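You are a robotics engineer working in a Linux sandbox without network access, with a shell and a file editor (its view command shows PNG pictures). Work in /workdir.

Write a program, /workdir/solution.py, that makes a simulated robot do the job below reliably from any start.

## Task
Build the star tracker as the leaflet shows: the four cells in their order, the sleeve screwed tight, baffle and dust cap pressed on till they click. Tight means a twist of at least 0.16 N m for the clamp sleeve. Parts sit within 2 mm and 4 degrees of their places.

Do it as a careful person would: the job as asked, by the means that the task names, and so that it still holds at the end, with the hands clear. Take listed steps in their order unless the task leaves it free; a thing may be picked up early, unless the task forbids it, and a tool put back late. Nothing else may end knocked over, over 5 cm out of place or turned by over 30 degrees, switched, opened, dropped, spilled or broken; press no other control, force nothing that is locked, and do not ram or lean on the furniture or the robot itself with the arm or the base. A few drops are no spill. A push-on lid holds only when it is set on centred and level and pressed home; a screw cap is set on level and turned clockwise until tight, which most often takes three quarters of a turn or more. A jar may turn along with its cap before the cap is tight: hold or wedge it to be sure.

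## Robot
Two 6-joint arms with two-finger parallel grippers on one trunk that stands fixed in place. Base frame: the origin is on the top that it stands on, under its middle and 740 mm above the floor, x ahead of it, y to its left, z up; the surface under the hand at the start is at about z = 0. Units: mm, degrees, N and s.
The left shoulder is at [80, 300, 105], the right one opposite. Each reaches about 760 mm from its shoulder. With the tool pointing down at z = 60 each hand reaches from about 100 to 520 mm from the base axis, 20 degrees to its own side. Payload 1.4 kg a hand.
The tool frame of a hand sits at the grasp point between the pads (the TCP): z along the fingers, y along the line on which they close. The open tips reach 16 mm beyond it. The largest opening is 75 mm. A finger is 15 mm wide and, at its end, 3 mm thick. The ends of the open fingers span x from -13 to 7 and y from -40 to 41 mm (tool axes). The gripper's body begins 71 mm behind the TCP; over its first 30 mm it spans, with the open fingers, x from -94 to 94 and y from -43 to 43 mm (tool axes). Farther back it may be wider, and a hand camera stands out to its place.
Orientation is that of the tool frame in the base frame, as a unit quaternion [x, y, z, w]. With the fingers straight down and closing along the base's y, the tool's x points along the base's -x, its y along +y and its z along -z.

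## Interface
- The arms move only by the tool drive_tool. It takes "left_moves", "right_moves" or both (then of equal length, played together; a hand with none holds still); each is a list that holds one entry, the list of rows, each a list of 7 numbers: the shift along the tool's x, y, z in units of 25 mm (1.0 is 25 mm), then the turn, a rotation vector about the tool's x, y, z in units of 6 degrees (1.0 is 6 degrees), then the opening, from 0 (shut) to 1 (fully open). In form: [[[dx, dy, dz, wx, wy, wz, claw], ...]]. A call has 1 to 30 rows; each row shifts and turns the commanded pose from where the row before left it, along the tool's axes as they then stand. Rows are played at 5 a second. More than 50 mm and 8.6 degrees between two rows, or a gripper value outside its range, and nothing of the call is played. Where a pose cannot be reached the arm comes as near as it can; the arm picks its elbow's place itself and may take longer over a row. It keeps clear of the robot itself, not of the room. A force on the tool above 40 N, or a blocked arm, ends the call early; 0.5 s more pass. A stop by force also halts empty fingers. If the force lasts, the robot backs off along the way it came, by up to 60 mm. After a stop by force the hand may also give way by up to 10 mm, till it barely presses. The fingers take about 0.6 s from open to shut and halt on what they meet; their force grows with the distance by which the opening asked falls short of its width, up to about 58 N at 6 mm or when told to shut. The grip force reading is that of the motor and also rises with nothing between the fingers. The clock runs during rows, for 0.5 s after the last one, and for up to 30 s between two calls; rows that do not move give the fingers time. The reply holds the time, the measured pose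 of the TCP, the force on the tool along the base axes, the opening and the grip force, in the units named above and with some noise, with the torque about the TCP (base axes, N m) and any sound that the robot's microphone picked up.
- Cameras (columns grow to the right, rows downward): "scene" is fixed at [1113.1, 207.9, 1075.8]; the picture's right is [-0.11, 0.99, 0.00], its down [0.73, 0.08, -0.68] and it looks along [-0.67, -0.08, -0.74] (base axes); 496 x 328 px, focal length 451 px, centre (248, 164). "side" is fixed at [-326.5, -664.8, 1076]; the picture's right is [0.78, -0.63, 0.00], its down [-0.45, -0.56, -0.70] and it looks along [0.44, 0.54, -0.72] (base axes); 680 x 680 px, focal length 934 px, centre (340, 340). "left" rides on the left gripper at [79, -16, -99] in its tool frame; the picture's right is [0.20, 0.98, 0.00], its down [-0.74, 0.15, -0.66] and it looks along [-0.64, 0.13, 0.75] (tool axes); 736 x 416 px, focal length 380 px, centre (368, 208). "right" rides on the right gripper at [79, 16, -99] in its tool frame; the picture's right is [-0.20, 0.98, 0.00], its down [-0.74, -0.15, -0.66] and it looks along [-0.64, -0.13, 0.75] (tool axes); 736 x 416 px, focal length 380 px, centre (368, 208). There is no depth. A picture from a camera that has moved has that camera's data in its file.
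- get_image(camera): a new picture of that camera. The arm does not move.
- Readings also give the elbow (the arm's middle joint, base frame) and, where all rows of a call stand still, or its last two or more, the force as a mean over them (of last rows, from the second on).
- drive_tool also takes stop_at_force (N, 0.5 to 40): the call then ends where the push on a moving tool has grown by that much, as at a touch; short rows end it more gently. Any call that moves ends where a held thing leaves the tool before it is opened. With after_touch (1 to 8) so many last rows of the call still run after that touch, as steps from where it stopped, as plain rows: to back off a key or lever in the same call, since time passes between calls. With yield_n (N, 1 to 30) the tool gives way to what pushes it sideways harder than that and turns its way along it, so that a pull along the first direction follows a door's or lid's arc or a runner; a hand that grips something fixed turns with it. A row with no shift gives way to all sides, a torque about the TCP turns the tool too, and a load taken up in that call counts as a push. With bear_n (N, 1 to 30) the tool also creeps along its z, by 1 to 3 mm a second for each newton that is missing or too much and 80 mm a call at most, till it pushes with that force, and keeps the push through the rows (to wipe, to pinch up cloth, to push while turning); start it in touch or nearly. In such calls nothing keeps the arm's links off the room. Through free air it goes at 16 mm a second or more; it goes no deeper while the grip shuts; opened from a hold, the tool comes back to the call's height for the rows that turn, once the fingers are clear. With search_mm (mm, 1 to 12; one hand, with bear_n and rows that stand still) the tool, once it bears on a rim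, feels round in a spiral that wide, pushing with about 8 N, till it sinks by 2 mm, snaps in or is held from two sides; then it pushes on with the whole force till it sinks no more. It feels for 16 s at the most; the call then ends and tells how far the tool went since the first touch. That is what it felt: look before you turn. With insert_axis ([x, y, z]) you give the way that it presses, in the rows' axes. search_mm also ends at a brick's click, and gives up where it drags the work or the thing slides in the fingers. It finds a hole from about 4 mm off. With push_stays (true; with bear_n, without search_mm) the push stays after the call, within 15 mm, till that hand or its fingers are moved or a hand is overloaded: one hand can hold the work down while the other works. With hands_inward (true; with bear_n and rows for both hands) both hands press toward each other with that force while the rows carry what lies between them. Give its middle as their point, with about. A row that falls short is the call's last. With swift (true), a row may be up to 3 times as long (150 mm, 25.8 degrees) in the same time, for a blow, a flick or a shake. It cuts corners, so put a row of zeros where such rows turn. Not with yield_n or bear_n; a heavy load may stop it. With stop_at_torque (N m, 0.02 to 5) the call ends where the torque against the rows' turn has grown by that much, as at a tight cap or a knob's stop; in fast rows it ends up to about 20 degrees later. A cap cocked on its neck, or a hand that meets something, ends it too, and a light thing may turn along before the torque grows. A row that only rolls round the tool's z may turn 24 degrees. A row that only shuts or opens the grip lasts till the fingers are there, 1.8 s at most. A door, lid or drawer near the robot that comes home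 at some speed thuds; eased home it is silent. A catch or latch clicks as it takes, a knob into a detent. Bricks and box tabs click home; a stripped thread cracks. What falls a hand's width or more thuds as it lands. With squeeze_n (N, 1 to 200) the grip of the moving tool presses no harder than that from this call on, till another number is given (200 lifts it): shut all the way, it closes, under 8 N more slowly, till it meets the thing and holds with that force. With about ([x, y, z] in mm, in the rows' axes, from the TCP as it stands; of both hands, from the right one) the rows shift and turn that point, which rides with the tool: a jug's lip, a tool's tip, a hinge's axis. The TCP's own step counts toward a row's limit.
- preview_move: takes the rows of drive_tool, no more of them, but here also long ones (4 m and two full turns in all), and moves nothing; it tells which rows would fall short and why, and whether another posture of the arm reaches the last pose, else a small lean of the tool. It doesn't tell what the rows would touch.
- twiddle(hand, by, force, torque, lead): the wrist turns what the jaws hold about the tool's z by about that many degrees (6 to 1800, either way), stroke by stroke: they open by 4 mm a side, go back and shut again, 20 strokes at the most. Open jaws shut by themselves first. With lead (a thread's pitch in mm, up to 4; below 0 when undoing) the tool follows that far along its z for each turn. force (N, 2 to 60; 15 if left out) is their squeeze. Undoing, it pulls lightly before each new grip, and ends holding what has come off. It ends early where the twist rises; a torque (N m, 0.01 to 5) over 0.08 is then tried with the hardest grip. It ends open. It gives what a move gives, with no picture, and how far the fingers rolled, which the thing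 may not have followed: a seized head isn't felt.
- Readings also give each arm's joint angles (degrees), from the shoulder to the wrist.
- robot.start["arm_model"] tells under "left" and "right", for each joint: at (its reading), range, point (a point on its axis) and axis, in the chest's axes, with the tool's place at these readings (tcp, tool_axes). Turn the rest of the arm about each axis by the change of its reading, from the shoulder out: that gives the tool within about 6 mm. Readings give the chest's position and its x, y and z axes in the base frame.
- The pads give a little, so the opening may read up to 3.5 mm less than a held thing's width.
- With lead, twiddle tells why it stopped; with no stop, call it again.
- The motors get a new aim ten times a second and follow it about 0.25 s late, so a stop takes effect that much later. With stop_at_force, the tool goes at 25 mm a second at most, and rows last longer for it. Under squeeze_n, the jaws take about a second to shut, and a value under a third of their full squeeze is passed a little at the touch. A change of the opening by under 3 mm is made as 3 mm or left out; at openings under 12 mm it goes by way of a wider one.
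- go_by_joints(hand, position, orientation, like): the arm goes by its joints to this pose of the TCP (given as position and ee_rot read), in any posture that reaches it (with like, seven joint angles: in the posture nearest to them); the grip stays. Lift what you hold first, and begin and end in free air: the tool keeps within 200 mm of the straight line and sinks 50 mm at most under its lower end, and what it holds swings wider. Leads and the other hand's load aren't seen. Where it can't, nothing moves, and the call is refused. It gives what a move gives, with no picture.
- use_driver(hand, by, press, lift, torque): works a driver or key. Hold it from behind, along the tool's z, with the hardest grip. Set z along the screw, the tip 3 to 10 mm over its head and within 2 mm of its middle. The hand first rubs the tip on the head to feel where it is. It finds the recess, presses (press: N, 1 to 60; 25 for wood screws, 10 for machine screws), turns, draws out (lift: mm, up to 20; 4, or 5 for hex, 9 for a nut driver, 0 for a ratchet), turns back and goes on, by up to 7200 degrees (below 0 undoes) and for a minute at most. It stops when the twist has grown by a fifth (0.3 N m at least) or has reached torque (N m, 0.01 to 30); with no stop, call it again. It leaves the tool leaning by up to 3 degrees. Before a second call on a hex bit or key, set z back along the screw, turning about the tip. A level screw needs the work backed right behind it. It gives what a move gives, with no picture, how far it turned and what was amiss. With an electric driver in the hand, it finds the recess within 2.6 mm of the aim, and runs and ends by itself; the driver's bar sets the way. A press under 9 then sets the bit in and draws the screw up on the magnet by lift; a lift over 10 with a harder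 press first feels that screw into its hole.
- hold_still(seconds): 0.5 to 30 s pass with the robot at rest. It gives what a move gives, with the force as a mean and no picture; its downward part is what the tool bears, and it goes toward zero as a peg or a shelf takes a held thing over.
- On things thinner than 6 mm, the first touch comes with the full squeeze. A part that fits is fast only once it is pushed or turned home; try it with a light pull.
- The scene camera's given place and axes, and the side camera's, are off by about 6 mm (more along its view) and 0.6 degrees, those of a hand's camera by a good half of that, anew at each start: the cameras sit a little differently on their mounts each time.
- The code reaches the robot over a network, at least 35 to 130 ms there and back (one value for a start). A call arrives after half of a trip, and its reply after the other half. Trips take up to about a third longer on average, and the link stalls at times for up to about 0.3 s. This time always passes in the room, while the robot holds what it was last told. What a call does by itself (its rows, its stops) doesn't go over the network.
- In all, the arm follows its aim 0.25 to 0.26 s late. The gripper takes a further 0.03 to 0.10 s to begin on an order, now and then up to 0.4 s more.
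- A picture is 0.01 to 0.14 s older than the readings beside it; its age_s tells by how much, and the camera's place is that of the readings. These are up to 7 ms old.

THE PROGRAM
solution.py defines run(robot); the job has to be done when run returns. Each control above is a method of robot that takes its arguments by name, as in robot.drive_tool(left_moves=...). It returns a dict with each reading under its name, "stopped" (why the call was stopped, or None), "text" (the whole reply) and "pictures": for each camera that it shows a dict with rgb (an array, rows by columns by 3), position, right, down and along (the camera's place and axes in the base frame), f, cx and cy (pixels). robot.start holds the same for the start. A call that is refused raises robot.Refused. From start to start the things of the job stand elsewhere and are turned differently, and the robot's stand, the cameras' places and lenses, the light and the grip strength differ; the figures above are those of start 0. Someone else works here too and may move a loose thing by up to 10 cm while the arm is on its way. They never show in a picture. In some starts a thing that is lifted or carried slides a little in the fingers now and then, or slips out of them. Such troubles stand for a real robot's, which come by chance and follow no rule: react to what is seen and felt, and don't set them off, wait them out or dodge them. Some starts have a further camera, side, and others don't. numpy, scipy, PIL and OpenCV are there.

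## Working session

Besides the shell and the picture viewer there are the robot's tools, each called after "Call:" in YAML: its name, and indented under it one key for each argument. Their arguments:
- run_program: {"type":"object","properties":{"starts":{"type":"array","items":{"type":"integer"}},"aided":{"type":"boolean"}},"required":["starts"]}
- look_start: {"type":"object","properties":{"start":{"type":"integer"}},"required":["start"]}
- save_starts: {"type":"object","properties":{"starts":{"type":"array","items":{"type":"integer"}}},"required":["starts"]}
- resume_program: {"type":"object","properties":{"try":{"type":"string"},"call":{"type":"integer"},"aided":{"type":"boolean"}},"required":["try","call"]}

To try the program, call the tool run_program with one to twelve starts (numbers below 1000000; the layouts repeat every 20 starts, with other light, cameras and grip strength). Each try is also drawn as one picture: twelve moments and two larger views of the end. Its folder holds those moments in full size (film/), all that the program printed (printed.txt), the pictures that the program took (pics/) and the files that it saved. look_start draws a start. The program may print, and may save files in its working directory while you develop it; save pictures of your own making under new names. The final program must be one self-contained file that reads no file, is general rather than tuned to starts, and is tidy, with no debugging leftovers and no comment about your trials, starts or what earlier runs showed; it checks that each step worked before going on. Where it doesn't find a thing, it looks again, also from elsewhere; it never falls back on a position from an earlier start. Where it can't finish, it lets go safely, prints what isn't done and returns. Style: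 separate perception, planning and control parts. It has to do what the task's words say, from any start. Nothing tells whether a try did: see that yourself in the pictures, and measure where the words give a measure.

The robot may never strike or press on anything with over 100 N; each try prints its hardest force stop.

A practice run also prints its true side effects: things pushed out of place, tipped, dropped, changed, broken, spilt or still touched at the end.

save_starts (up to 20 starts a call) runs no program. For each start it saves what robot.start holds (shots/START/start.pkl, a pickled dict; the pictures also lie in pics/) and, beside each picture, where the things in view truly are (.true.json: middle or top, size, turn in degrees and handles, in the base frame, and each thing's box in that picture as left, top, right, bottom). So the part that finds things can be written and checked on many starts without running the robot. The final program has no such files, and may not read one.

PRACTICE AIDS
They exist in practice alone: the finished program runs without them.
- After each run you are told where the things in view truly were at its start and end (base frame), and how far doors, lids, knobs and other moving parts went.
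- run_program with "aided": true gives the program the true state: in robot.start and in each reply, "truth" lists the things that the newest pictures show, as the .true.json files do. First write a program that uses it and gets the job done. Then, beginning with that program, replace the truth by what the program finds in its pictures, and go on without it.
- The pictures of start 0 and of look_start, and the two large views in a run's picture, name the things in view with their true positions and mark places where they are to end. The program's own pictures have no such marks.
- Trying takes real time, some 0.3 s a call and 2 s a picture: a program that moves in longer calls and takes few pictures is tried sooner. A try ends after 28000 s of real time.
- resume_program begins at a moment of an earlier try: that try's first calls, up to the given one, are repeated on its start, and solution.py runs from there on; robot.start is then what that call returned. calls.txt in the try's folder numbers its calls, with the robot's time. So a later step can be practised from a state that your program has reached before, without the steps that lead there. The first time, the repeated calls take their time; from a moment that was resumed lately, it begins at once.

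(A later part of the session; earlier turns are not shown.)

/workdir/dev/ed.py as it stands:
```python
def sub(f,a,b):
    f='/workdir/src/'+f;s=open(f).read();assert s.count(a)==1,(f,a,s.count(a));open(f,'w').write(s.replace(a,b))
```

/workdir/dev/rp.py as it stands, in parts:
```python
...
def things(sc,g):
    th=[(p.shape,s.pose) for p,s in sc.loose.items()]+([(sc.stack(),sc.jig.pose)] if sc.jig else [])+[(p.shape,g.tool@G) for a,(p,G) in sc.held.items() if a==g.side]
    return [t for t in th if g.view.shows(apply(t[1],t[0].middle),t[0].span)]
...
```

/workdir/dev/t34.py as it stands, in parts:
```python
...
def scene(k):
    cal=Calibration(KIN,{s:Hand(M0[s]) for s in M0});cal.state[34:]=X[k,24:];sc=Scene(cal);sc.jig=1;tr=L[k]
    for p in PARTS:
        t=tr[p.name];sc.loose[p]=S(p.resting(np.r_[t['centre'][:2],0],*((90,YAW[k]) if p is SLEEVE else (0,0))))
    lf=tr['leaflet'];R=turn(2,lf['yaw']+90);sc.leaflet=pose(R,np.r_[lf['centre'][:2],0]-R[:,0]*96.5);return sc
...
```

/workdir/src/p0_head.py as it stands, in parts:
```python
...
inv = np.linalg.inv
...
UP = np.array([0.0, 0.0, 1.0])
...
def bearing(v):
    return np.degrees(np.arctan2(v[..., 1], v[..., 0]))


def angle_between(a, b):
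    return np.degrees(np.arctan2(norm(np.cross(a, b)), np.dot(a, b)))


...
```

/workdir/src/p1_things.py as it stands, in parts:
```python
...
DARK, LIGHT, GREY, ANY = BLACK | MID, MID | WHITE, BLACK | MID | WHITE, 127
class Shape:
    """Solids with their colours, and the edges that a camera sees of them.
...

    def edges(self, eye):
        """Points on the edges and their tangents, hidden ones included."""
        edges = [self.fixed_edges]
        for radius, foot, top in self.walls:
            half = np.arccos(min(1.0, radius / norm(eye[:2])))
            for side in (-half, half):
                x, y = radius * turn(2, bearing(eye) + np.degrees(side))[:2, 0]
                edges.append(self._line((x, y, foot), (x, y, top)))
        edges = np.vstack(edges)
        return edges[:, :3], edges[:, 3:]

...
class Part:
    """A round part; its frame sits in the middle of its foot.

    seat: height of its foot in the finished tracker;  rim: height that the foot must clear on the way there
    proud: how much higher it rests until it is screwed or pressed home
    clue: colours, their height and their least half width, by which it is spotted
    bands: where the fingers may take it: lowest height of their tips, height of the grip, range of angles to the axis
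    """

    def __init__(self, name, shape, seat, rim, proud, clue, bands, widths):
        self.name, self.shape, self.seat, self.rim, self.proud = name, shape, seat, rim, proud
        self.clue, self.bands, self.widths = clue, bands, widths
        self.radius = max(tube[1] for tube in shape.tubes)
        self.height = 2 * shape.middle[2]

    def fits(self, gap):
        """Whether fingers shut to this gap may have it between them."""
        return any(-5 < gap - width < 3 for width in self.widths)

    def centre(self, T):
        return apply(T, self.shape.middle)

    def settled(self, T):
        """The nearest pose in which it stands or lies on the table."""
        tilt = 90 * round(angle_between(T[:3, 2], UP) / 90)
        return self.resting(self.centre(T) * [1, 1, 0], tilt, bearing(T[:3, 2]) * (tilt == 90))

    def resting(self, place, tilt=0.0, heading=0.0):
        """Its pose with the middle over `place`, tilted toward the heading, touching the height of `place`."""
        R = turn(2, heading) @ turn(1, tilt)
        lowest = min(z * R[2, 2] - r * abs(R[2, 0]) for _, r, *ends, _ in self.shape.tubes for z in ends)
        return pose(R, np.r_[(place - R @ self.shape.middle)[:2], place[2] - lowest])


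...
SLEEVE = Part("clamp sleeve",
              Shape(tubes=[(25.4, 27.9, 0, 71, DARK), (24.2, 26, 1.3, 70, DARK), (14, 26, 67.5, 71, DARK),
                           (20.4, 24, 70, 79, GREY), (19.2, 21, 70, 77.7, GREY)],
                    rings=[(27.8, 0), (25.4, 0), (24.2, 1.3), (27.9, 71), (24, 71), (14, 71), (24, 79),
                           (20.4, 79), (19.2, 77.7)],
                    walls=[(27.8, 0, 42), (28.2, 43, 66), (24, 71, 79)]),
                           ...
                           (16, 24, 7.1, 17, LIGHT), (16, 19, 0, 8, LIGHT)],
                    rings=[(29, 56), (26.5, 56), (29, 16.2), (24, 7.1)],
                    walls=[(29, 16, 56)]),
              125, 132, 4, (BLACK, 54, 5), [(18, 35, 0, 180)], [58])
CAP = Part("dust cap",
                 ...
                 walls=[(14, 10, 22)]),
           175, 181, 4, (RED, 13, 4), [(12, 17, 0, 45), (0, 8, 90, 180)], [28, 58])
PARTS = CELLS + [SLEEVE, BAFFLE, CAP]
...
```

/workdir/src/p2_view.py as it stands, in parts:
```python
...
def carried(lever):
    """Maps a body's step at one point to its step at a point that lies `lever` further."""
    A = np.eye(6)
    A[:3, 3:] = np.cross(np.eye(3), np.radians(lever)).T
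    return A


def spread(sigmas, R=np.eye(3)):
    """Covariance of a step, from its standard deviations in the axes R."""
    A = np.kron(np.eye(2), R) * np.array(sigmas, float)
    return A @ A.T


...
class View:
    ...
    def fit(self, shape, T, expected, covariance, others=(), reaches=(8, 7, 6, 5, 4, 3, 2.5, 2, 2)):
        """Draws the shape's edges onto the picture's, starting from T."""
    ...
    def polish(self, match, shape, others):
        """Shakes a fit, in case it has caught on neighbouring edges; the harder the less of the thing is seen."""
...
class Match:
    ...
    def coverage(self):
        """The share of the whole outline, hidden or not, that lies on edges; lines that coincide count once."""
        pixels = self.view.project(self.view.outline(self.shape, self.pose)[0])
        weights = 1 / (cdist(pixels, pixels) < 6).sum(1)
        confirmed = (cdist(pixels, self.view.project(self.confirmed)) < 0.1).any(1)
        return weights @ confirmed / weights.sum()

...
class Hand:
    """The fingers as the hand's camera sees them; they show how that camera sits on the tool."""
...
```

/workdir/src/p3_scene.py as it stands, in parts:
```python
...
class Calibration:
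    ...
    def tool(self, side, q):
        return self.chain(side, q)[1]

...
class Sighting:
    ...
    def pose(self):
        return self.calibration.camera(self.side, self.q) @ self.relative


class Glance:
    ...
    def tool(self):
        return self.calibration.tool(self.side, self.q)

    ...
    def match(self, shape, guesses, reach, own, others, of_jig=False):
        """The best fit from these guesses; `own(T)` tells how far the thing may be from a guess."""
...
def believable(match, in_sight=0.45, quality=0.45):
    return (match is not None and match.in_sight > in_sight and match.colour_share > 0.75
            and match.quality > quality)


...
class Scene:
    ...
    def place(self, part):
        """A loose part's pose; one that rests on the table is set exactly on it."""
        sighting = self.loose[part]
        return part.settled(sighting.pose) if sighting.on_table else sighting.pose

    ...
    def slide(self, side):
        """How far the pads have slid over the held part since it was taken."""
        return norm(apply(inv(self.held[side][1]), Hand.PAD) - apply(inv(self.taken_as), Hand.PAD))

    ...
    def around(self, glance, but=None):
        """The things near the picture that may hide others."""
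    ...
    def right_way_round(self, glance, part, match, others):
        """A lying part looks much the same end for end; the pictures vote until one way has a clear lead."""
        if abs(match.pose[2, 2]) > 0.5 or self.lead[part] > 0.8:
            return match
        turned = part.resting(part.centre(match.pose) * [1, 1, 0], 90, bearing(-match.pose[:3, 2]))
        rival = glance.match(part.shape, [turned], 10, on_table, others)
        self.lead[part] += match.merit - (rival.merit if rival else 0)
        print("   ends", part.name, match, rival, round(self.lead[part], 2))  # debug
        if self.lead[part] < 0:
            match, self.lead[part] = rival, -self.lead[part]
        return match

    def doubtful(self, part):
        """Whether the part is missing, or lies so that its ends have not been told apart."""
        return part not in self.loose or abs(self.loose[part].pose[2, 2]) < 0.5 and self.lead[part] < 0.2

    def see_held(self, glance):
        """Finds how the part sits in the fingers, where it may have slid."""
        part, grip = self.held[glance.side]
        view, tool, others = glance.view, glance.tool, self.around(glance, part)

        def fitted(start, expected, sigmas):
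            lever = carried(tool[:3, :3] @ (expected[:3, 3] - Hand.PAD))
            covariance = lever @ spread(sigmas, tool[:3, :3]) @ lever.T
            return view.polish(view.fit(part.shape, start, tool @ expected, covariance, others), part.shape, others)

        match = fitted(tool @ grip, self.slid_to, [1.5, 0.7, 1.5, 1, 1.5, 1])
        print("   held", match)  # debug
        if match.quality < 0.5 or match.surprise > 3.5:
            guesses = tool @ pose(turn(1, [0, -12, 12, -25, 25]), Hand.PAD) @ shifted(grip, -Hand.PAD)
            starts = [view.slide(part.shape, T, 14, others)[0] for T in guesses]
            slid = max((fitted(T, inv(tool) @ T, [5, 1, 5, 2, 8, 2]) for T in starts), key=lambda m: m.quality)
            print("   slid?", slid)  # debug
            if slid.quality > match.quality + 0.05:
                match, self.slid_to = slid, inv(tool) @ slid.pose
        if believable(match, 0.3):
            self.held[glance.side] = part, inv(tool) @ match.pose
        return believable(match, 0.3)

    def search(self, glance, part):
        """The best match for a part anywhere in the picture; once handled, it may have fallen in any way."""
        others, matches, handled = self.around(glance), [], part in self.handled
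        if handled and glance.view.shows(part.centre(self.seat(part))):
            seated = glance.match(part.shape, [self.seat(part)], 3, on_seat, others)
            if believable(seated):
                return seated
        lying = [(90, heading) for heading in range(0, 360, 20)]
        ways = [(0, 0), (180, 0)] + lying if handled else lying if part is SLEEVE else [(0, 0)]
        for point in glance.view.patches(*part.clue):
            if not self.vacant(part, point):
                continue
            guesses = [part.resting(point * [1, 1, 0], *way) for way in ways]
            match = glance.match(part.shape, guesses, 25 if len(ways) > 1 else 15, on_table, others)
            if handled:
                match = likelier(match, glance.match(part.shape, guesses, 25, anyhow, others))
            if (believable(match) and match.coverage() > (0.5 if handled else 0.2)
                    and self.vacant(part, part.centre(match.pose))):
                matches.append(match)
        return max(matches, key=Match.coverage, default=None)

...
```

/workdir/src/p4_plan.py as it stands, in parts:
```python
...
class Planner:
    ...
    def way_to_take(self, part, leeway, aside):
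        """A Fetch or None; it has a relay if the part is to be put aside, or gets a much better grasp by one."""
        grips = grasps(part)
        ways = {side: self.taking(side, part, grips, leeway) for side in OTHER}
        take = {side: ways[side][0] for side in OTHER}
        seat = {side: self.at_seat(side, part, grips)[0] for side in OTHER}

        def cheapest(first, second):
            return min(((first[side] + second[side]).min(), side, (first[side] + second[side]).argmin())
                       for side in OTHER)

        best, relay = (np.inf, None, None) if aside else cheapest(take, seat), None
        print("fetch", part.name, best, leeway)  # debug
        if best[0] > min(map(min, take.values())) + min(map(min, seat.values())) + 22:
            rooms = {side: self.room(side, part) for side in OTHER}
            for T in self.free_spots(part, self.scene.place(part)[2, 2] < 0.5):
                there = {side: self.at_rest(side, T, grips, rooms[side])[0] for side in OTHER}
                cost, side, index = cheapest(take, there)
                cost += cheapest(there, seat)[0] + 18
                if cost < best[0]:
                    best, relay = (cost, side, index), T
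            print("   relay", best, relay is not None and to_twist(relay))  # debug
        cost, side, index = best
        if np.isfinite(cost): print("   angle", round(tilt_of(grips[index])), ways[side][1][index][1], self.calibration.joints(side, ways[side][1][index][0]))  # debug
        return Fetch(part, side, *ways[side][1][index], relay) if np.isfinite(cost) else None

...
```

```bash
cd /workdir; cat src/p6_task.py
```

```text
from p5_control import *  # build: drop


# ======================================================================================
# The task
# ======================================================================================

SQUEEZE, HARDEST = 40, 200
SWEEP = 45
SNUG, TIGHT = 0.19, 0.42


class Builder:
    """Does the steps of the leaflet, and looks after each whether it worked."""

    def __init__(self, robot):
        self.link = Link(robot)
        chest = np.array(robot.start["chest position"]).round()
        kinematics = {side: Kinematics(robot.start["arm_model"][side], chest) for side in OTHER}
        self.calibration = Calibration(kinematics, {side: Hand(self.link.mount(side)) for side in OTHER})
        self.scene = Scene(self.calibration)
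        self.arms = {side: Arm(self.link, side, self.calibration) for side in OTHER}
        self.planner = Planner(self.scene, {side: arm.blocked for side, arm in self.arms.items()})

    # ---- moving about and looking

    def go(self, side, q):
        """Takes an arm to these joint angles, round all that is in the way."""
        if np.isnan(q).any():
            raise Trouble("a pose is out of reach")
        arm = self.arms[side]
        vias = self.planner.route(side, arm.q, q, arm.gap, self.scene.held.get(side))
        arm.follow([via for via in vias for _ in range(2)] + [q])

    def park(self, side):
        q = self.planner.posture(side, PARK)
        if np.abs(self.arms[side].q - q).max() > 3:
            self.go(side, q)

    def travel(self, side, T):
        self.park(OTHER[side])
        self.go(side, self.calibration.joints(side, T))

    def picture(self, side):
        self.calibration.drift(side)
        return self.link.call("get_image", camera=side)["pictures"][side], self.arms[side].q, self.arms[side].gap

    def observe(self, side):
        """Takes a picture and returns the things that were found in it."""
        return self.scene.take_in(Glance(self.calibration, side, *self.picture(side)))

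    def tour(self, views):
        """Pictures from these postures of both arms; they also show how the cameras sit."""
        glances = []
        for side in OTHER:
            self.park(OTHER[side])
            pictures = []
            for view in views:
                with suppress(Trouble):
                    self.go(side, self.planner.posture(side, view))
                pictures.append(self.picture(side))
                self.calibration.hands[side].calibrate(pictures[-1][0], pictures[-1][2])
            glances += [Glance(self.calibration, side, *picture) for picture in pictures]
        return glances

    def survey(self):
        for side, arm in self.arms.items():
            arm.follow([self.planner.posture(side, view) for view in (DRAWN_IN, DRAWN_IN, PARK)])
        glances = []
        for views in (SURVEY, FURTHER_LOOKS):
            glances += self.tour(views)
            self.scene.take_in_all(glances)
            if (self.scene.jig and self.scene.leaflet is not None and not self.scene.missing()
                    and min(hand.agreement for hand in self.calibration.hands.values()) > 0.8):
                break
        print("survey", [round(h.agreement, 2) for h in self.calibration.hands.values()], [p.name for p in self.scene.missing()], self.calibration.state)  # debug
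        if not self.scene.jig:
            raise Trouble("the jig is not to be found")

    def look_at(self, part, most, content):
        """Looks at the part's place from one side after another until `content()`, and returns that."""
        headings = []
        while not content() and len(headings) < most:
            side, T, heading = self.planner.lookout(self.scene.whereabouts(part), headings)
            headings.append(heading)
            self.travel(side, T)
            self.observe(side)
        return content()

    def sits(self, part, proud):
        """Whether the part sits on the stack; it takes more than one look to deny that of one that is near."""
        near = self.scene.whereabouts(part) is not None and self.scene.over_stack(self.scene.whereabouts(part))
        return near and self.look_at(part, 2, lambda: self.scene.sits(part, proud))

    def find(self, part):
        """Looks for a missing part near its last place, then all over the table."""
        if self.scene.whereabouts(part) is not None:
            self.look_at(part, 4, lambda: not self.scene.doubtful(part))
        for side in OTHER:
            for view in SURVEY + FURTHER_LOOKS:
                if part in self.scene.loose:
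                    return
                self.park(OTHER[side])
                self.go(side, self.planner.posture(side, view))
                self.observe(side)
        if part not in self.scene.loose:
            raise Trouble(f"the {part.name} is not to be found")

    # ---- taking and setting down

    def close_in(self, side, part, G, opening=OPEN):
        """Brings the open fingers round a loose part, to the tool pose G as the pictures correct it."""
        arm, planned = self.arms[side], self.scene.place(part)

        def corrected():
            if part not in self.observe(side):
                raise Trouble(f"the {part.name} is not where it was")
            T = self.scene.loose[part].pose
            if norm(part.centre(T) - part.centre(planned)) > 25 or angle_between(T[:3, 2], planned[:3, 2]) > 25:
                raise Trouble(f"the {part.name} has moved")
            return carry_along(G, part, planned, T)

        self.travel(side, backed(G, STAND_OFF))
        goal = corrected()
        arm.open(opening)
        arm.line(backed(goal, 28))
        goal = corrected()
        arm.trim(backed(goal, 28), (0, 0, 28), (2, 3, 2, 4), 2)
        arm.line(goal, 7)
        arm.trim(goal, (0, 0, 10), (1.2, 1.0, 1.5, 4), 3)
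        return goal

    def grasp(self, side, part, squeeze):
        self.arms[side].shut(squeeze)
        if not part.fits(self.arms[side].gap):
            self.scene.lose(part)
            raise Trouble(f"the fingers missed the {part.name}")

    def take(self, part):
        """Takes a part up, or else moves it or its neighbour to a better place."""
        fetch = self.planner.fetch(part)
        if not fetch:
            self.scene.lose(part)
            raise Trouble(f"no way to take the {part.name}")
        part, side, G, opening, relay = fetch
        self.close_in(side, part, G, opening)
        tool = self.arms[side].tool
        self.grasp(side, part, SQUEEZE)
        self.scene.pick_up(side, part, tool)
        self.lift(side)
        if relay is not None:
            self.set_down(side, relay)

    def lift(self, side):
        """Raises a held part straight up till it is clear, of the stack too if it is over it."""
        arm, (part, grip) = self.arms[side], self.scene.held[side]
        foot = (arm.tool @ grip)[:3, 3]
        rise = part.rim + HOVER - foot[2] if self.scene.over_stack(foot) else min(LIFT, 110 - foot[2])
        if rise > 2:
            arm.line_within_reach(shifted(arm.tool, UP * rise))

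    def release(self, side):
        """Lets go and draws the fingers back."""
        arm = self.arms[side]
        if side in self.scene.held:
            self.scene.put_down(side, arm.q)
        arm.open()
        arm.line_within_reach(backed(arm.tool, STAND_OFF))

    def set_down(self, side, wish=None):
        arm = self.arms[side]
        self.observe(side)
        part, grip = self.scene.held[side]
        G = self.planner.set_down(side, part, grip, wish)
        self.travel(side, shifted(G, UP * LIFT))
        self.observe(side)
        G = carry_along(G, part, G @ self.scene.held[side][1], G @ grip)
        arm.line(shifted(G, UP * 4), 7)
        arm.trim(G, (0, 0, 0), (4, 1, 2, 6), 2, free=False)
        self.release(side)
        self.link.call("hold_still", seconds=3)
        self.observe(side)

    def see_held(self, side):
        part = self.scene.held[side][0]
        seen = self.observe(side) if part.fits(self.arms[side].gap) else []
        if part not in seen:
            raise Trouble(f"the {part.name} is not seen in the hand")
        return seen

    # ---- building

    def aim(self, side, height):
        """The tool pose that has the held part upright on the stack's axis, with its foot at this height."""
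        (part, grip), tool, jig = self.scene.held[side], self.arms[side].tool, self.scene.jig.pose
        return carry_along(tool, part, tool @ grip, jig @ pose(p=(0, 0, height)))

    def miss(self, side, height):
        """How far the held part is from there: sideways, in height, in tilt."""
        T = inv(self.scene.jig.pose) @ self.arms[side].tool @ self.scene.held[side][1]
        print("   miss", height, T[:3, 3] - [0, 0, height], round(angle_between(T[:3, 2], UP), 1), "grip", to_twist(self.scene.held[side][1]))  # debug
        return norm(T[:2, 3]), T[2, 3] - height, angle_between(T[:3, 2], UP)

    def align(self, side, height, tolerance):
        """Looks and corrects until the held part hangs over the stack at this height."""
        arm = self.arms[side]
        for _ in range(7):
            in_sight = JIG in self.see_held(side)
            sideways, high, tilt = self.miss(side, height)
            if in_sight and sideways < tolerance and abs(high) < 1 + tolerance and tilt < 2:
                return
            goal, foot = self.aim(side, height), self.scene.held[side][1][:3, 3]
            if sideways > 5:
                arm.line(shifted(goal, UP * max(high, 8)), 6)
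                continue
            if abs(high) > 5:
                arm.line(shifted(goal, UP * min(4, sideways)), 6)
            arm.trim(goal, foot, (0.6 * tolerance, 1, 1, 5), 4)
        if not in_sight:
            raise Trouble("the stack is not seen")
        if sideways > tolerance + 1:
            raise Trouble("the hand does not settle over the stack")

    def set_on(self, side):
        """Lowers the held part onto the stack and lets go of it."""
        arm = self.arms[side]
        self.see_held(side)
        part, grip = self.scene.held[side]
        G = self.planner.seat(side, part, grip)
        print("   slide", round(self.scene.slide(side), 1))  # debug
        if G is None or self.scene.slide(side) > 8:
            return self.set_down(side)
        self.travel(side, shifted(G, UP * (part.rim - part.seat + HOVER)))
        rest = part.seat + part.proud
        for _ in range(3):
            self.align(side, part.rim + 3.5, 0.8)
            heights = np.linspace(part.rim - 2, rest, 2 + int((part.rim - rest) / 14))
            for height in heights if part.rim - rest > 3.5 else [rest]:
                arm.trim(self.aim(side, height), self.scene.held[side][1][:3, 3], (0.7, 1.2, 1.2, 5), 2, free=False)
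                if part.rim - height > 10 or height == rest:
                    self.see_held(side)
                    if self.miss(side, height)[1] > 4:
                        break
            if self.miss(side, rest)[1] < 2.5:
                break
            arm.line(self.aim(side, part.rim + 4), 5, free=False)
        self.release(side)
        self.observe(side)

    def mount(self, part):
        """Gets a part onto the stack, unless it sits there already."""
        for _ in range(5):
            if not self.scene.holder(part):
                self.find(part)
                if self.sits(part, part.proud):
                    return
                self.find(part)
                self.take(part)
            if side := self.scene.holder(part):
                self.set_on(side)
        if not self.sits(part, part.proud):
            raise Trouble(f"the {part.name} does not sit right")

    def screw(self, part):
        """Turns the sleeve clockwise, stroke by stroke, until the twist shows that it is tight."""
        side, grip = self.planner.on_axis(part, SWEEP)
        arm = self.arms[side]
        T = shifted(self.calibration.jig(), self.scene.place(part)[:3, 3] - self.calibration.jig()[:3, 3])
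        start = self.close_in(side, part, T @ pose(turn(2, SWEEP)) @ grip)
        axis = pose(p=part.centre(self.scene.loose[part].pose))

        def turned(*angles):
            return self.calibration.joints(side, axis @ pose(turn(2, -np.array(angles))) @ inv(axis) @ start)

        twists = [SNUG]
        for _ in range(20):
            self.grasp(side, part, SQUEEZE)
            angle = 0
            while angle < 2 * SWEEP and twists[-1] < TIGHT:
                step = 10 if max(twists[-2:]) < SNUG else 2.5
                arm.follow(turned(angle + step / 2, angle + step), free=False)
                angle += step
                twists.append(arm.reading("moment")[2])
            print("stroke", _, twists[-14:])  # debug
            if twists[-1] >= TIGHT:
                break
            arm.open()
            arm.follow(turned(*np.linspace(angle, 0, 13)[1:]))
            arm.trim(start, (0, 0, 0), (1.2, 2, 2, 5), 2)
        self.release(side)
        self.observe(side)
        if twists[-1] < TIGHT:
            raise Trouble("the sleeve does not get tight")
        if not self.sits(part, 0):
            raise Trouble("the sleeve has jammed above its seat")

    def press(self, part, clicks):
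        """Takes a part that rests on the stack and presses it home, harder and harder, until it clicks."""
        side, grip = self.planner.on_axis(part, 0)
        arm = self.arms[side]
        T = shifted(self.calibration.jig(), self.scene.place(part)[:3, 3] - self.calibration.jig()[:3, 3])
        self.close_in(side, part, T @ grip)
        self.grasp(side, part, HARDEST)
        touching = arm.command
        for force in range(8, 45, 4):
            arm.push_down(touching, force)
            print("   push", force, arm.reading("ft_force"), arm.gap, self.link.clicks)  # debug
            if self.link.clicks > clicks or arm.reading("ft_force")[2] > 35:
                break
        arm.push_down(touching, 0)
        arm.ways[:] = 0
        self.release(side)
        self.observe(side)
        if self.link.clicks == clicks:
            raise Trouble(f"the {part.name} does not click")

    def install(self, part):
        """Does one step of the leaflet, with further attempts where it goes wrong."""
        clicks = self.link.clicks
        for attempt in range(10):
            self.planner.whim = 4.0 * attempt
            try:
                print("==", part.name, attempt, self.link.readings["t"])  # debug
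                if attempt:
                    self.recover()
                for side, (held, _) in list(self.scene.held.items()):
                    if held is not part or attempt % 2 == 0:
                        self.set_down(side)
                self.mount(part)
                if part is SLEEVE:
                    self.screw(part)
                elif part not in CELLS:
                    self.press(part, clicks)
                return self.scene.build_in(part)
            except Trouble as trouble:
                print("TROUBLE", trouble)  # debug
                print(f"At the {part.name}: {trouble}.")
        raise Trouble(f"the {part.name} could not be fitted")

    def recover(self):
        """Brings both hands into the clear after a step has gone wrong."""
        for side, arm in self.arms.items():
            if side in self.scene.held and not self.scene.held[side][0].fits(arm.gap):
                self.scene.drop(side, arm.q)
            if side in self.scene.held:
                self.lift(side)
            elif self.planner.hemmed_in(side, arm.q):
                self.release(side)
            else:
                arm.open()

    def build(self):
        self.survey()
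        for part in PARTS:
            self.install(part)

    def finish(self):
        """Sets down what is held and takes the hands away."""
        for _ in range(4):
            try:
                self.recover()
                for side in list(self.scene.held):
                    self.set_down(side)
                for side in OTHER:
                    self.park(side)
                return
            except Trouble as trouble:
                print(f"While clearing the hands: {trouble}.")


def run(robot):
    builder = Builder(robot)
    try:
        builder.build()
    except Trouble as trouble:
        left = ", ".join(part.name for part in PARTS if part not in builder.scene.built)
        print(f"Stopped: {trouble}. Not fitted: {left}.")
    builder.finish()
```

```bash
cd /workdir; ls runs/032_start93; grep -n "SAB\|TROUBLE\|held\|slid?\|angle\|^pic\| pic" runs/032_start93/out.txt | sed -n '/SAB light/,$p' | head -120
```

```text
calls.txt
film
film.png
log.pkl
out.txt
pics
printed.txt
solution.py
398:SAB light baffle flip
401:   angle 49 75.0 [ 22.6  -4.7 143.1  -8.9   5.2  -4.6]
403:  pic 80 call 448 right
404:  pic 81 call 450 right
405:  pic 82 call 460 right
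407:   held [n84 sight0.65 e0.92 c0.97 s0.9]
409:  pic 83 call 462 right
411:   held [n84 sight0.65 e0.86 c1.00 s0.8]
412:  pic 84 call 469 right
418:SABTROUBLE sabotage has no way
419:SABDONE
422:   angle 91 75.0 [-36.6   1.8 125.2  52.2   1.2  10.6]
425:  pic 85 call 472 left
428:  pic 86 call 474 left
431:  pic 87 call 482 left
433:   held [n84 sight0.57 e0.68 c0.77 s0.8]
437:  pic 88 call 484 left
439:   held [n85 sight0.58 e0.59 c0.74 s0.8]
440:   slid? [n84 sight0.57 e0.57 c0.74 s0.6]
442:TROUBLE the light baffle is not seen in the hand
445:  pic 89 call 486 left
447:   held [n83 sight0.56 e0.59 c0.73 s1.1]
448:   slid? [n105 sight0.74 e0.50 c0.81 s3.4]
450:TROUBLE the light baffle is not seen in the hand
453:  pic 90 call 488 left
455:   held [n84 sight0.57 e0.58 c0.74 s0.8]
456:   slid? [n87 sight0.59 e0.54 c0.74 s1.1]
459:  pic 91 call 490 left
461:   held [n84 sight0.57 e0.73 c0.78 s0.8]
462:  pic 92 call 497 left
466:   angle 91 75.0 [-26.8  32.1  85.1  61.9   1.5   3.9]
467:  pic 93 call 499 left
468:  pic 94 call 501 left
469:  pic 95 call 509 left
471:   held [n80 sight0.54 e0.65 c0.73 s0.5]
472:   slid? [n80 sight0.54 e0.66 c0.73 s0.3]
473:TROUBLE the light baffle is not seen in the hand
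476:  pic 96 call 511 left
478:   held [n80 sight0.54 e0.71 c0.75 s0.5]
481:  pic 97 call 513 left
483:   held [n81 sight0.55 e0.51 c0.64 s0.5]
484:   slid? [n115 sight0.77 e0.48 c0.76 s2.0]
486:TROUBLE the light baffle is not seen in the hand
489:  pic 98 call 515 left
491:   held [n81 sight0.55 e0.53 c0.71 s0.5]
492:   slid? [n115 sight0.76 e0.48 c0.86 s3.1]
495:  pic 99 call 517 left
497:   held [n81 sight0.55 e0.52 c0.66 s0.5]
498:   slid? [n125 sight0.83 e0.52 c0.81 s2.8]
499:  pic 100 call 523 left
503:   angle 91 75.0 [ 24.2  -2.7 129.9  52.2   2.5  -4.9]
504:  pic 101 call 525 left
505:  pic 102 call 527 left
506:  pic 103 call 532 left
508:   held [n85 sight0.57 e0.75 c0.75 s0.5]
509:TROUBLE the light baffle is not seen in the hand
512:  pic 104 call 534 left
514:   held [n84 sight0.57 e0.64 c0.74 s0.5]
515:   slid? [n84 sight0.57 e0.62 c0.74 s1.0]
516:TROUBLE the light baffle is not seen in the hand
519:  pic 105 call 535 left
521:   held [n84 sight0.57 e0.63 c0.73 s0.5]
522:   slid? [n127 sight0.85 e0.57 c0.80 s3.2]
523:  pic 106 call 537 left
525:   held [n84 sight0.57 e0.57 c0.74 s0.4]
526:   slid? [n125 sight0.83 e0.54 c0.80 s3.2]
527:  pic 107 call 543 left
531:   angle 91 75.0 [ 29.   -1.3 128.6  52.5   3.2 -59.9]
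532:  pic 108 call 545 left
533:  pic 109 call 547 left
534:  pic 110 call 555 left
536:   held [n91 sight0.61 e0.78 c0.80 s0.4]
539:  pic 111 call 557 left
541:   held [n91 sight0.62 e0.57 c0.73 s0.6]
542:   slid? [n91 sight0.62 e0.60 c0.73 s5.2]
544:TROUBLE the light baffle is not seen in the hand
547:  pic 112 call 559 left
549:   held [n92 sight0.63 e0.64 c0.74 s0.7]
550:   slid? [n91 sight0.62 e0.64 c0.73 s0.6]
552:TROUBLE the light baffle is not seen in the hand
555:  pic 113 call 561 left
556:   held [n91 sight0.62 e0.62 c0.74 s0.9]
557:   slid? [n92 sight0.63 e0.60 c0.75 s0.2]
560:  pic 114 call 563 left
562:   held [n91 sight0.62 e0.76 c0.76 s0.6]
564:  pic 115 call 570 left
569:   angle 84 75.0 [-56.    4.3 123.9  57.8   1.7   4.9]
570:  pic 116 call 572 left
572:  pic 117 call 574 left
574:  pic 118 call 579 left
576:   held [n98 sight0.65 e0.83 c0.82 s0.5]
580:  pic 119 call 581 left
582:   held [n98 sight0.65 e0.80 c0.82 s0.5]
585:  pic 120 call 587 left
587:   held [n98 sight0.65 e0.80 c0.86 s0.5]
590:  pic 121 call 592 left
592:   held [n97 sight0.65 e0.79 c0.87 s0.5]
595:  pic 122 call 597 left
597:   held [n98 sight0.65 e0.77 c0.85 s0.5]
600:  pic 123 call 599 left
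602:   held [n90 sight0.63 e0.46 c0.79 s0.9]
603:   slid? [n90 sight0.63 e0.47 c0.79 s0.6]
605:TROUBLE the light baffle is not seen in the hand
608:  pic 124 call 601 left
610:   held [n98 sight0.65 e0.82 c0.86 s0.5]
614:  pic 125 call 603 left
616:   held [n98 sight0.65 e0.66 c0.79 s0.5]
619:  pic 126 call 609 left
621:   held [n98 sight0.65 e0.65 c0.76 s0.6]
622:   slid? [n99 sight0.66 e0.68 c0.76 s3.4]
625:  pic 127 call 613 left
627:   held [n96 sight0.64 e0.65 c0.83 s1.2]
630:  pic 128 call 618 left
632:   held [n97 sight0.65 e0.67 c0.81 s0.6]
635:  pic 129 call 621 left
637:   held [n96 sight0.64 e0.66 c0.82 s1.2]
640:  pic 130 call 624 left
642:   held [n92 sight0.65 e0.49 c0.79 s0.6]
643:   slid? [n91 sight0.64 e0.48 c0.78 s0.3]
645:TROUBLE the light baffle is not seen in the hand
```

```bash
cd /workdir/dev; export OMP_NUM_THREADS=1 OPENBLAS_NUM_THREADS=1; python3 rp.py 032_start93 "[88,97,123,130]" 2 "(150,600,60,416)" 2
```

```text
pic 88
   held [n84 sight0.57 e0.58 c0.74 s0.6]
   slid? [n84 sight0.57 e0.57 c0.74 s0.6]
   jig [n56 sight0.16 e0.96 c1.00 s2.1]
pic 97
   held [n81 sight0.55 e0.51 c0.64 s0.5]
   slid? [n115 sight0.77 e0.48 c0.75 s1.9]
   jig [n60 sight0.17 e0.95 c1.00 s1.1]
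pic 123
   held [n90 sight0.62 e0.43 c0.79 s1.5]
   slid? [n89 sight0.62 e0.46 c0.79 s1.0]
   jig [n74 sight0.23 e0.85 c1.00 s1.3]
pic 130
   held [n90 sight0.63 e0.48 c0.78 s0.5]
   slid? [n91 sight0.64 e0.46 c0.78 s0.6]
   jig [n73 sight0.20 e0.88 c1.00 s0.8]
```

View /workdir/dev/v/a.png

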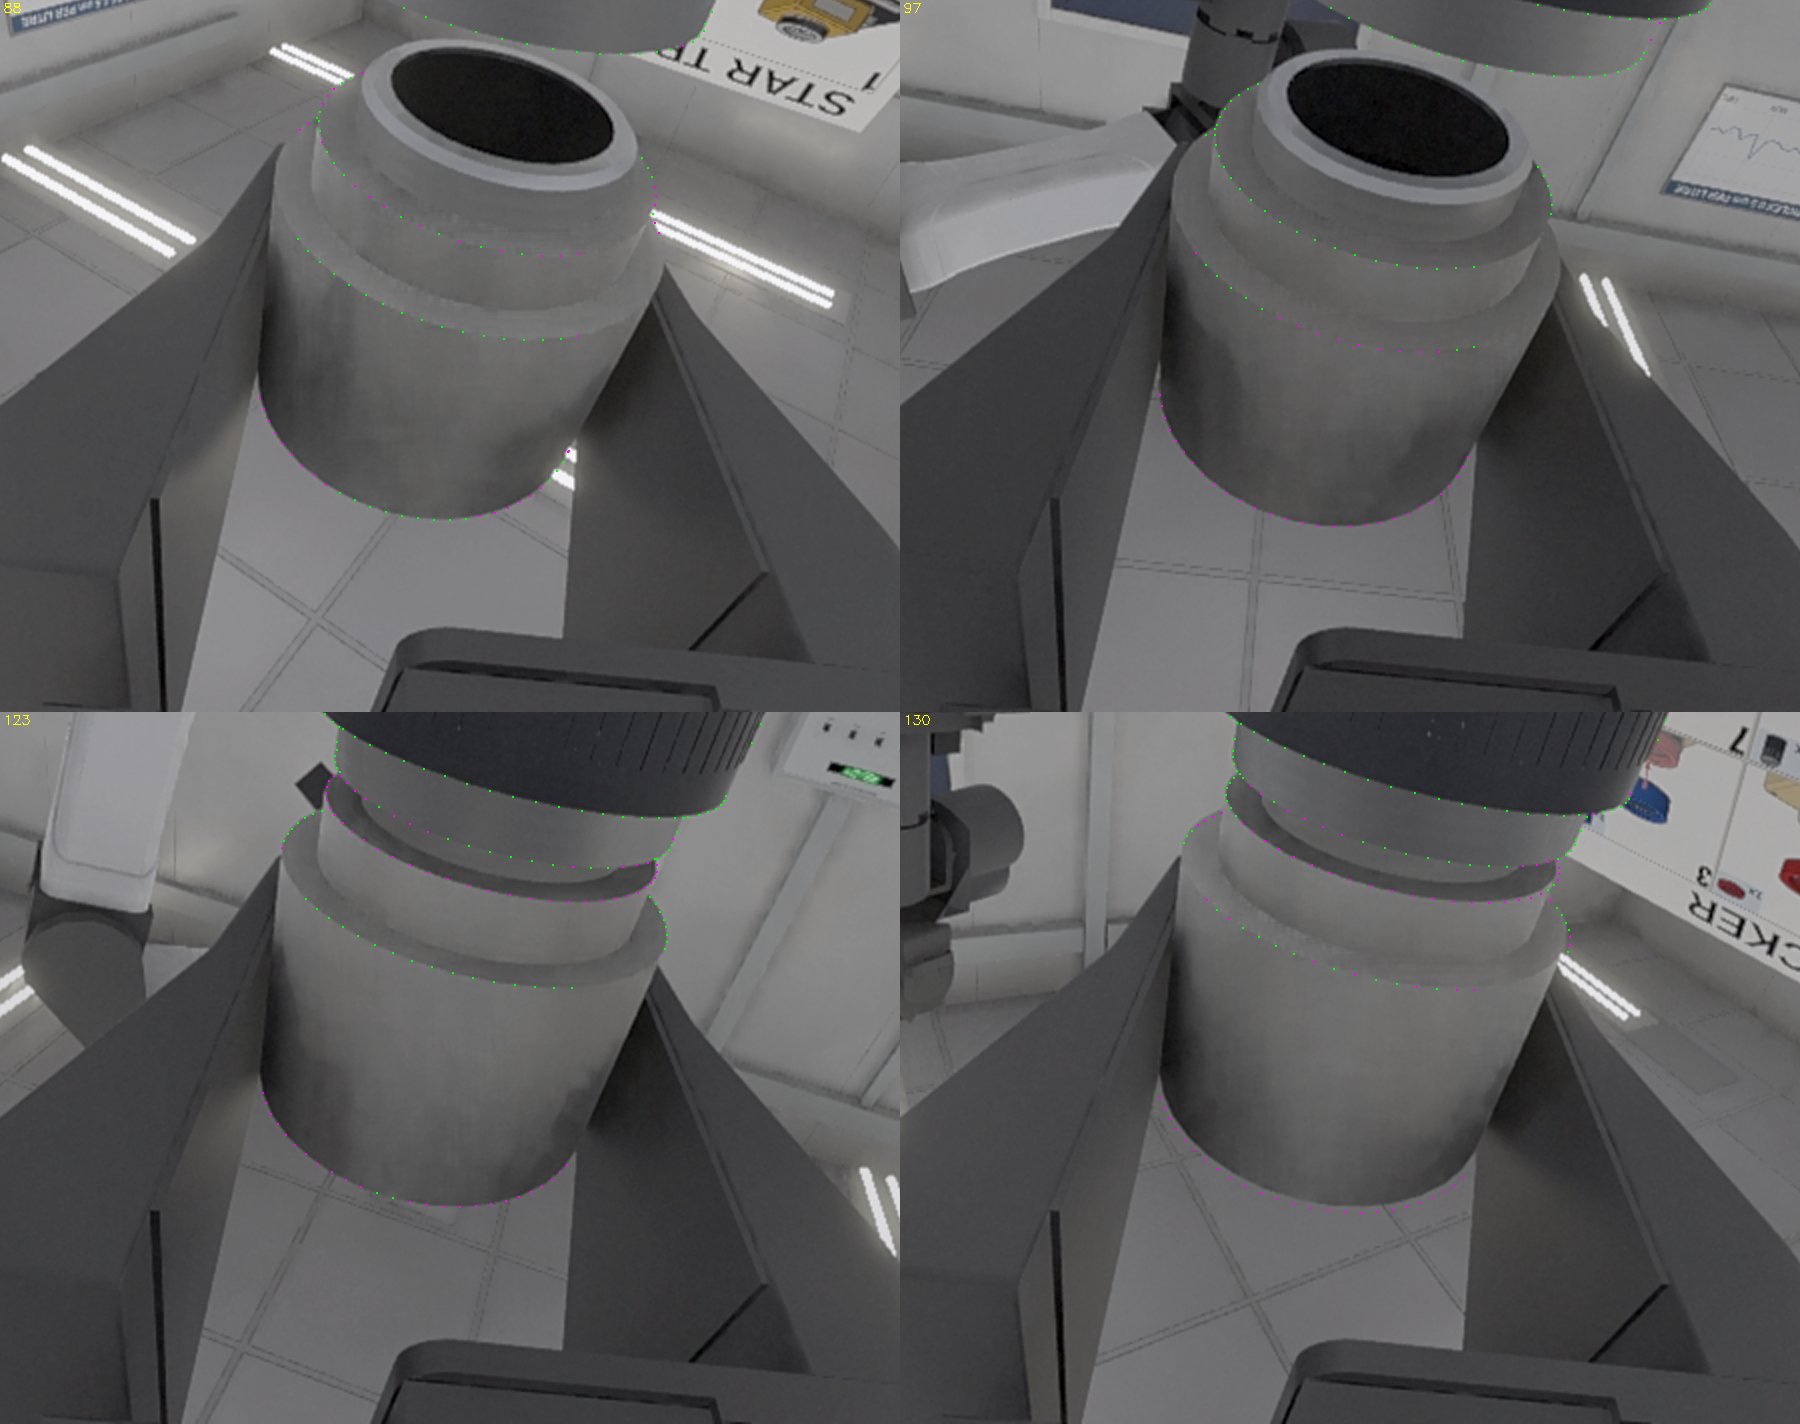

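```bash
cd /workdir/dev; cp -r ../src ../src_bak_032; cat > /tmp/e1.py <<'E'
import sys;sys.path.insert(0,'/workdir/dev')
from ed import sub
sub('p1_things.py','''    def edges(self, eye):
        """Points on the edges and their tangents, hidden ones included."""''','''    def shaded(self):
        """This round shape where its bright metal mirrors dark things."""
        return Shape([(*size, GREY if colour == LIGHT else colour) for *size, colour in self.tubes],
                     self.rings, self.walls)

    def edges(self, eye):
        """Points on the edges and their tangents, hidden ones included."""''')
sub('p1_things.py','''range of angles to the axis
    """

    def __init__(self, name, shape, seat, rim, proud, clue, bands, widths):
        self.name, self.shape, self.seat, self.rim, self.proud = name, shape, seat, rim, proud
        self.clue, self.bands, self.widths = clue, bands, widths
''','''range of angles to the axis
    widths: the widths that it has between the fingers;  tilts: the angles at which it can come to rest on the table
    """

    def __init__(self, name, shape, seat, rim, proud, clue, bands, widths, tilts=(0, 90, 180)):
        self.name, self.shape, self.seat, self.rim, self.proud = name, shape, seat, rim, proud
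        self.clue, self.bands, self.widths, self.tilts = clue, bands, widths, tilts
''')
sub('p1_things.py','''        tilt = 90 * round(angle_between(T[:3, 2], UP) / 90)
        return self.resting(self.centre(T) * [1, 1, 0], tilt, bearing(T[:3, 2]) * (tilt == 90))
''','''        tilt = min(self.tilts, key=lambda tilt: abs(tilt - angle_between(T[:3, 2], UP)))
        return self.resting(self.centre(T) * [1, 1, 0], tilt, bearing(T[:3, 2]) * (0 < tilt < 180))
''')
sub('p1_things.py','''rings=[(29, 56), (26.5, 56), (29, 16.2), (24, 7.1)],''','''rings=[(29, 56), (26.5, 56), (29, 16.2), (24, 7.1), (19, 1.2), (16, 0)],''')
sub('p1_things.py','''[(18, 35, 0, 180)], [58])''','''[(18, 35, 0, 180)], [58], (0, 60, 90, 180))''')
sub('p1_things.py','''(0, 8, 90, 180)], [28, 58])''','''(0, 8, 90, 180)], [28, 58], (0, 90, 139, 180))''')
sub('p3_scene.py','''if abs(match.pose[2, 2]) > 0.5 or self.lead''','''if abs(match.pose[2, 2]) > 0.3 or self.lead''')
sub('p3_scene.py','''abs(self.loose[part].pose[2, 2]) < 0.5 and''','''abs(self.loose[part].pose[2, 2]) < 0.3 and''')
sub('p4_plan.py','''self.scene.place(part)[2, 2] < 0.5)''','''self.scene.place(part)[2, 2] < 0.9)''')
sub('p3_scene.py','''        lying = [(90, heading) for heading in range(0, 360, 20)]
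        ways = [(0, 0), (180, 0)] + lying if handled else lying if part is SLEEVE else [(0, 0)]
''','''        ways = [(tilt, heading) for tilt in (part.tilts if handled else [90 if part is SLEEVE else 0])
                for heading in range(0, 360 if 0 < tilt < 180 else 1, 20)]
''')
sub('p3_scene.py','''            if (believable(match) and match.coverage() > (0.5 if handled else 0.2)
''','''            if (believable(match) and match.surprise < 3 and match.coverage() > (0.5 if handled else 0.2)
''')
sub('p3_scene.py','''        view, tool, others = glance.view, glance.tool, self.around(glance, part)

        def fitted(start, expected, sigmas):
            lever = carried(tool[:3, :3] @ (expected[:3, 3] - Hand.PAD))
            covariance = lever @ spread(sigmas, tool[:3, :3]) @ lever.T
            return view.polish(view.fit(part.shape, start, tool @ expected, covariance, others), part.shape, others)
''','''        view, tool, others = glance.view, glance.tool, self.around(glance, part)
        from_the_side = (inv(tool @ grip) @ view.camera)[2, 3] < part.height
        shape = part.shape.shaded() if from_the_side else part.shape

        def fitted(start, expected, sigmas):
            lever = carried(tool[:3, :3] @ (expected[:3, 3] - Hand.PAD))
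            covariance = lever @ spread(sigmas, tool[:3, :3]) @ lever.T
            return view.polish(view.fit(shape, start, tool @ expected, covariance, others), shape, others)
''')
sub('p3_scene.py','''starts = [view.slide(part.shape, T, 14, others)[0] for T in guesses]''','''starts = [view.slide(shape, T, 14, others)[0] for T in guesses]''')
E
python3 /tmp/e1.py; export OMP_NUM_THREADS=1 OPENBLAS_NUM_THREADS=1; python3 rp.py 032_start93 "[88,97,123,130]" 2 "(150,600,60,416)" 2; cat t57.py; cat t34.py; cat t64.py; cat t66.py
```

```text
pic 88
   held [n147 sight0.70 e0.84 c0.99 s0.9]
   jig [n56 sight0.16 e0.96 c1.00 s2.1]
pic 97
   held [n144 sight0.69 e0.89 c1.00 s0.7]
   jig [n60 sight0.17 e0.95 c1.00 s1.1]
pic 123
   held [n91 sight0.64 e0.97 c1.00 s0.5]
   jig [n74 sight0.23 e0.85 c1.00 s1.3]
pic 130
   held [n90 sight0.63 e0.91 c1.00 s0.5]
   jig [n73 sight0.20 e0.88 c1.00 s0.8]
from t34 import *
import io,contextlib
for name,ways in [('filter cell',[(180,0),(90,0),(90,100),(90,200)]),('thick lens cell',[(180,0),(90,180)]),('clamp sleeve',[(0,0),(180,0)]),('light baffle',[(180,0),(90,0),(90,120),(90,240)]),('dust cap',[(180,0)])][int(sys.argv[1])::2]:
  for way in ways:
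    sc=scene(12);P=Planner(sc,{"left":[],"right":[]});p=[p for p in PARTS if p.name==name][0]
    for b in PARTS[:PARTS.index(p)]: del sc.loose[b];sc.built.append(b)
    sc.loose[p]=S(p.resting(np.array([290.,-200,0]) if name!='filter cell' else np.array([250.,230,0]),*way))
    if name in('thick lens cell','clamp sleeve'):sc.loose[BAFFLE]=S(BAFFLE.resting(np.array([200.,450,0])))
    f=io.StringIO();t0=time.time()
    try:
        with contextlib.redirect_stdout(f): r=P.fetch(p)
    except Trouble as e: r=e
    print(name,way,round(time.time()-t0),f.getvalue().replace('np.float64','').replace('np.int64','').replace('\n',' ')[:220], r if isinstance(r,Trouble) else '',flush=True)
from common import *
from p4_plan import *
L=pickle.load(open('layouts.pkl','rb'));c,X=pickle.load(open('cal20.pkl','rb'))
YAW=pickle.load(open('yaws.pkl','rb'))
class S:
    def __init__(s,T): s.pose=T;s.on_table=True
def scene(k):
    cal=Calibration(KIN,{s:Hand(M0[s]) for s in M0});cal.state[34:]=X[k,24:];sc=Scene(cal);sc.jig=1;tr=L[k]
    for p in PARTS:
        t=tr[p.name];sc.loose[p]=S(p.resting(np.r_[t['centre'][:2],0],*((90,YAW[k]) if p is SLEEVE else (0,0))))
    lf=tr['leaflet'];R=turn(2,lf['yaw']+90);sc.leaflet=pose(R,np.r_[lf['centre'][:2],0]-R[:,0]*96.5);return sc
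if __name__=='__main__':
  import io,contextlib
  for k in range(int(sys.argv[1]),20,2):
    sc=scene(k);P=Planner(sc,{"left":[],"right":[]});o=[];t0=time.time()
    for p in PARTS:
        f=io.StringIO()
        try:
          with contextlib.redirect_stdout(f):
            _,side,G,gap,relay=P.fetch(p);T=sc.place(p);grip=inv(G)@T;J=lambda T:sc.calibration.joints(side,T)
            P.route(side,P.posture(side,PARK),J(backed(G,60)),75,None);del sc.loose[p]
            if relay is None:
                H=P.seat(side,p,grip);P.route(side,J(shifted(G,UP*45)),J(shifted(H,UP*(p.rim-p.seat+HOVER))),50,(p,grip))
            sc.built.append(p)
            if p in(SLEEVE,BAFFLE,CAP):P.on_axis(p,45*(p is SLEEVE))
        except Trouble as e: o.append(str(e));continue
        t=f.getvalue().split('\n');cost=float(t[0].split('float64(')[1].split(')')[0]);ang=[l for l in t if 'angle' in l][0].split()[1]
        o.append(f"{side[0]}{cost:.0f}@{ang}"+'n'*(gap<75)+('R' if relay is not None else '')+''.join('~'+l.split()[2] for l in t if l.startswith('route') and float(l.split()[2])<0)+''.join(f'({l.split()[1][0]}{float(l.split()[2]):.0f})' for l in t if l.startswith('best_of')))
    print(f'{k:2d}',f'{time.time()-t0:.0f}s',*o,flush=True)
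from rp import *
import io,contextlib,random
random.seed(int(sys.argv[1]));t0=time.time();out=[]
runs=sorted(d.split('/')[-1] for d in glob.glob('/workdir/runs/02[67]_*')+glob.glob('/workdir/runs/031_*'))[int(sys.argv[1])::2];random.shuffle(runs)
def even(view,shape,T,others):
    p,n,_=view.usable_outline(shape,T,others);g=view.nearest_edges(p,n,2.5,[(shape,T),*others]);ok=np.abs(g)<np.maximum(.9,.55*view.focal/norm(p-view.camera[:3,3],axis=1))
    b=(bearing(n)%180//30).astype(int);c=np.bincount(b,minlength=6);return np.mean((np.bincount(b,ok,6)/np.maximum(c,1))[c>2])
for run in runs:
    P=load(run);known={}
    for p in P: known.update(p['truth']);p['known']=dict(known)
    t1=time.time();idx=list(range(10,len(P)-22));random.shuffle(idx)
    for i in idx:
        if time.time()-t1>34:break
        sc,g=restore(P[i])
        if sc.held: continue
        with contextlib.redirect_stdout(io.StringIO()): sc.see_jig(g)
        vis=[p for p in sc.loose if g.view.shows(sc.whereabouts(p)) and sc.whereabouts(p)[2]<40]
        for part in set(vis+[random.choice([CELLS[2],CELLS[2],BAFFLE,SLEEVE])]):
            if part in sc.loose and part not in vis: continue
            old=sc.loose.pop(part,None);sc.handled.add(part);sc.seat=lambda p:pose(p=(0,0,5000))
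            m=sc.search(g,part)
            if m:
                t=P[i]['known'].get(part.name);d=norm(part.centre(m.pose)-t['centre']) if t else 999
                out.append((run,i,part.name,d,m.points,m.in_sight,m.edge_share,m.colour_share,m.coverage(),angle_between(m.pose[:3,2],UP),t and t['tilt'],m.rests,part.centre(m.pose)))
            else: out.append((run,i,part.name,None))
            if old: sc.loose[part]=old
    if time.time()-t0>500:break
pickle.dump(out,open(f'/tmp/fp{sys.argv[1]}.pkl','wb'))
import pickle,numpy as np
np.set_printoptions(precision=2,suppress=True,linewidth=200)
O=sum((pickle.load(open(f'/tmp/fp{i}.pkl','rb')) for i in(0,1)),[]);print(len(O))
for nm in sorted({o[2] for o in O}):
    T=np.array([o[8] for o in O if o[2]==nm and o[3] is not None and o[3]<25]);F=np.array([o[8] for o in O if o[2]==nm and o[3] is not None and o[3]>=25])
    print(nm,len(T),'true',np.sort(T)[:12],'med',np.median(T).round(2),'\n    false',len(F),np.sort(F)[::-1][:12])
print([(o[0][-2:],o[1],o[2][:2],round(o[8],2)) for o in O if o[3] is not None and o[3]>=25 and o[8]>.42])
```

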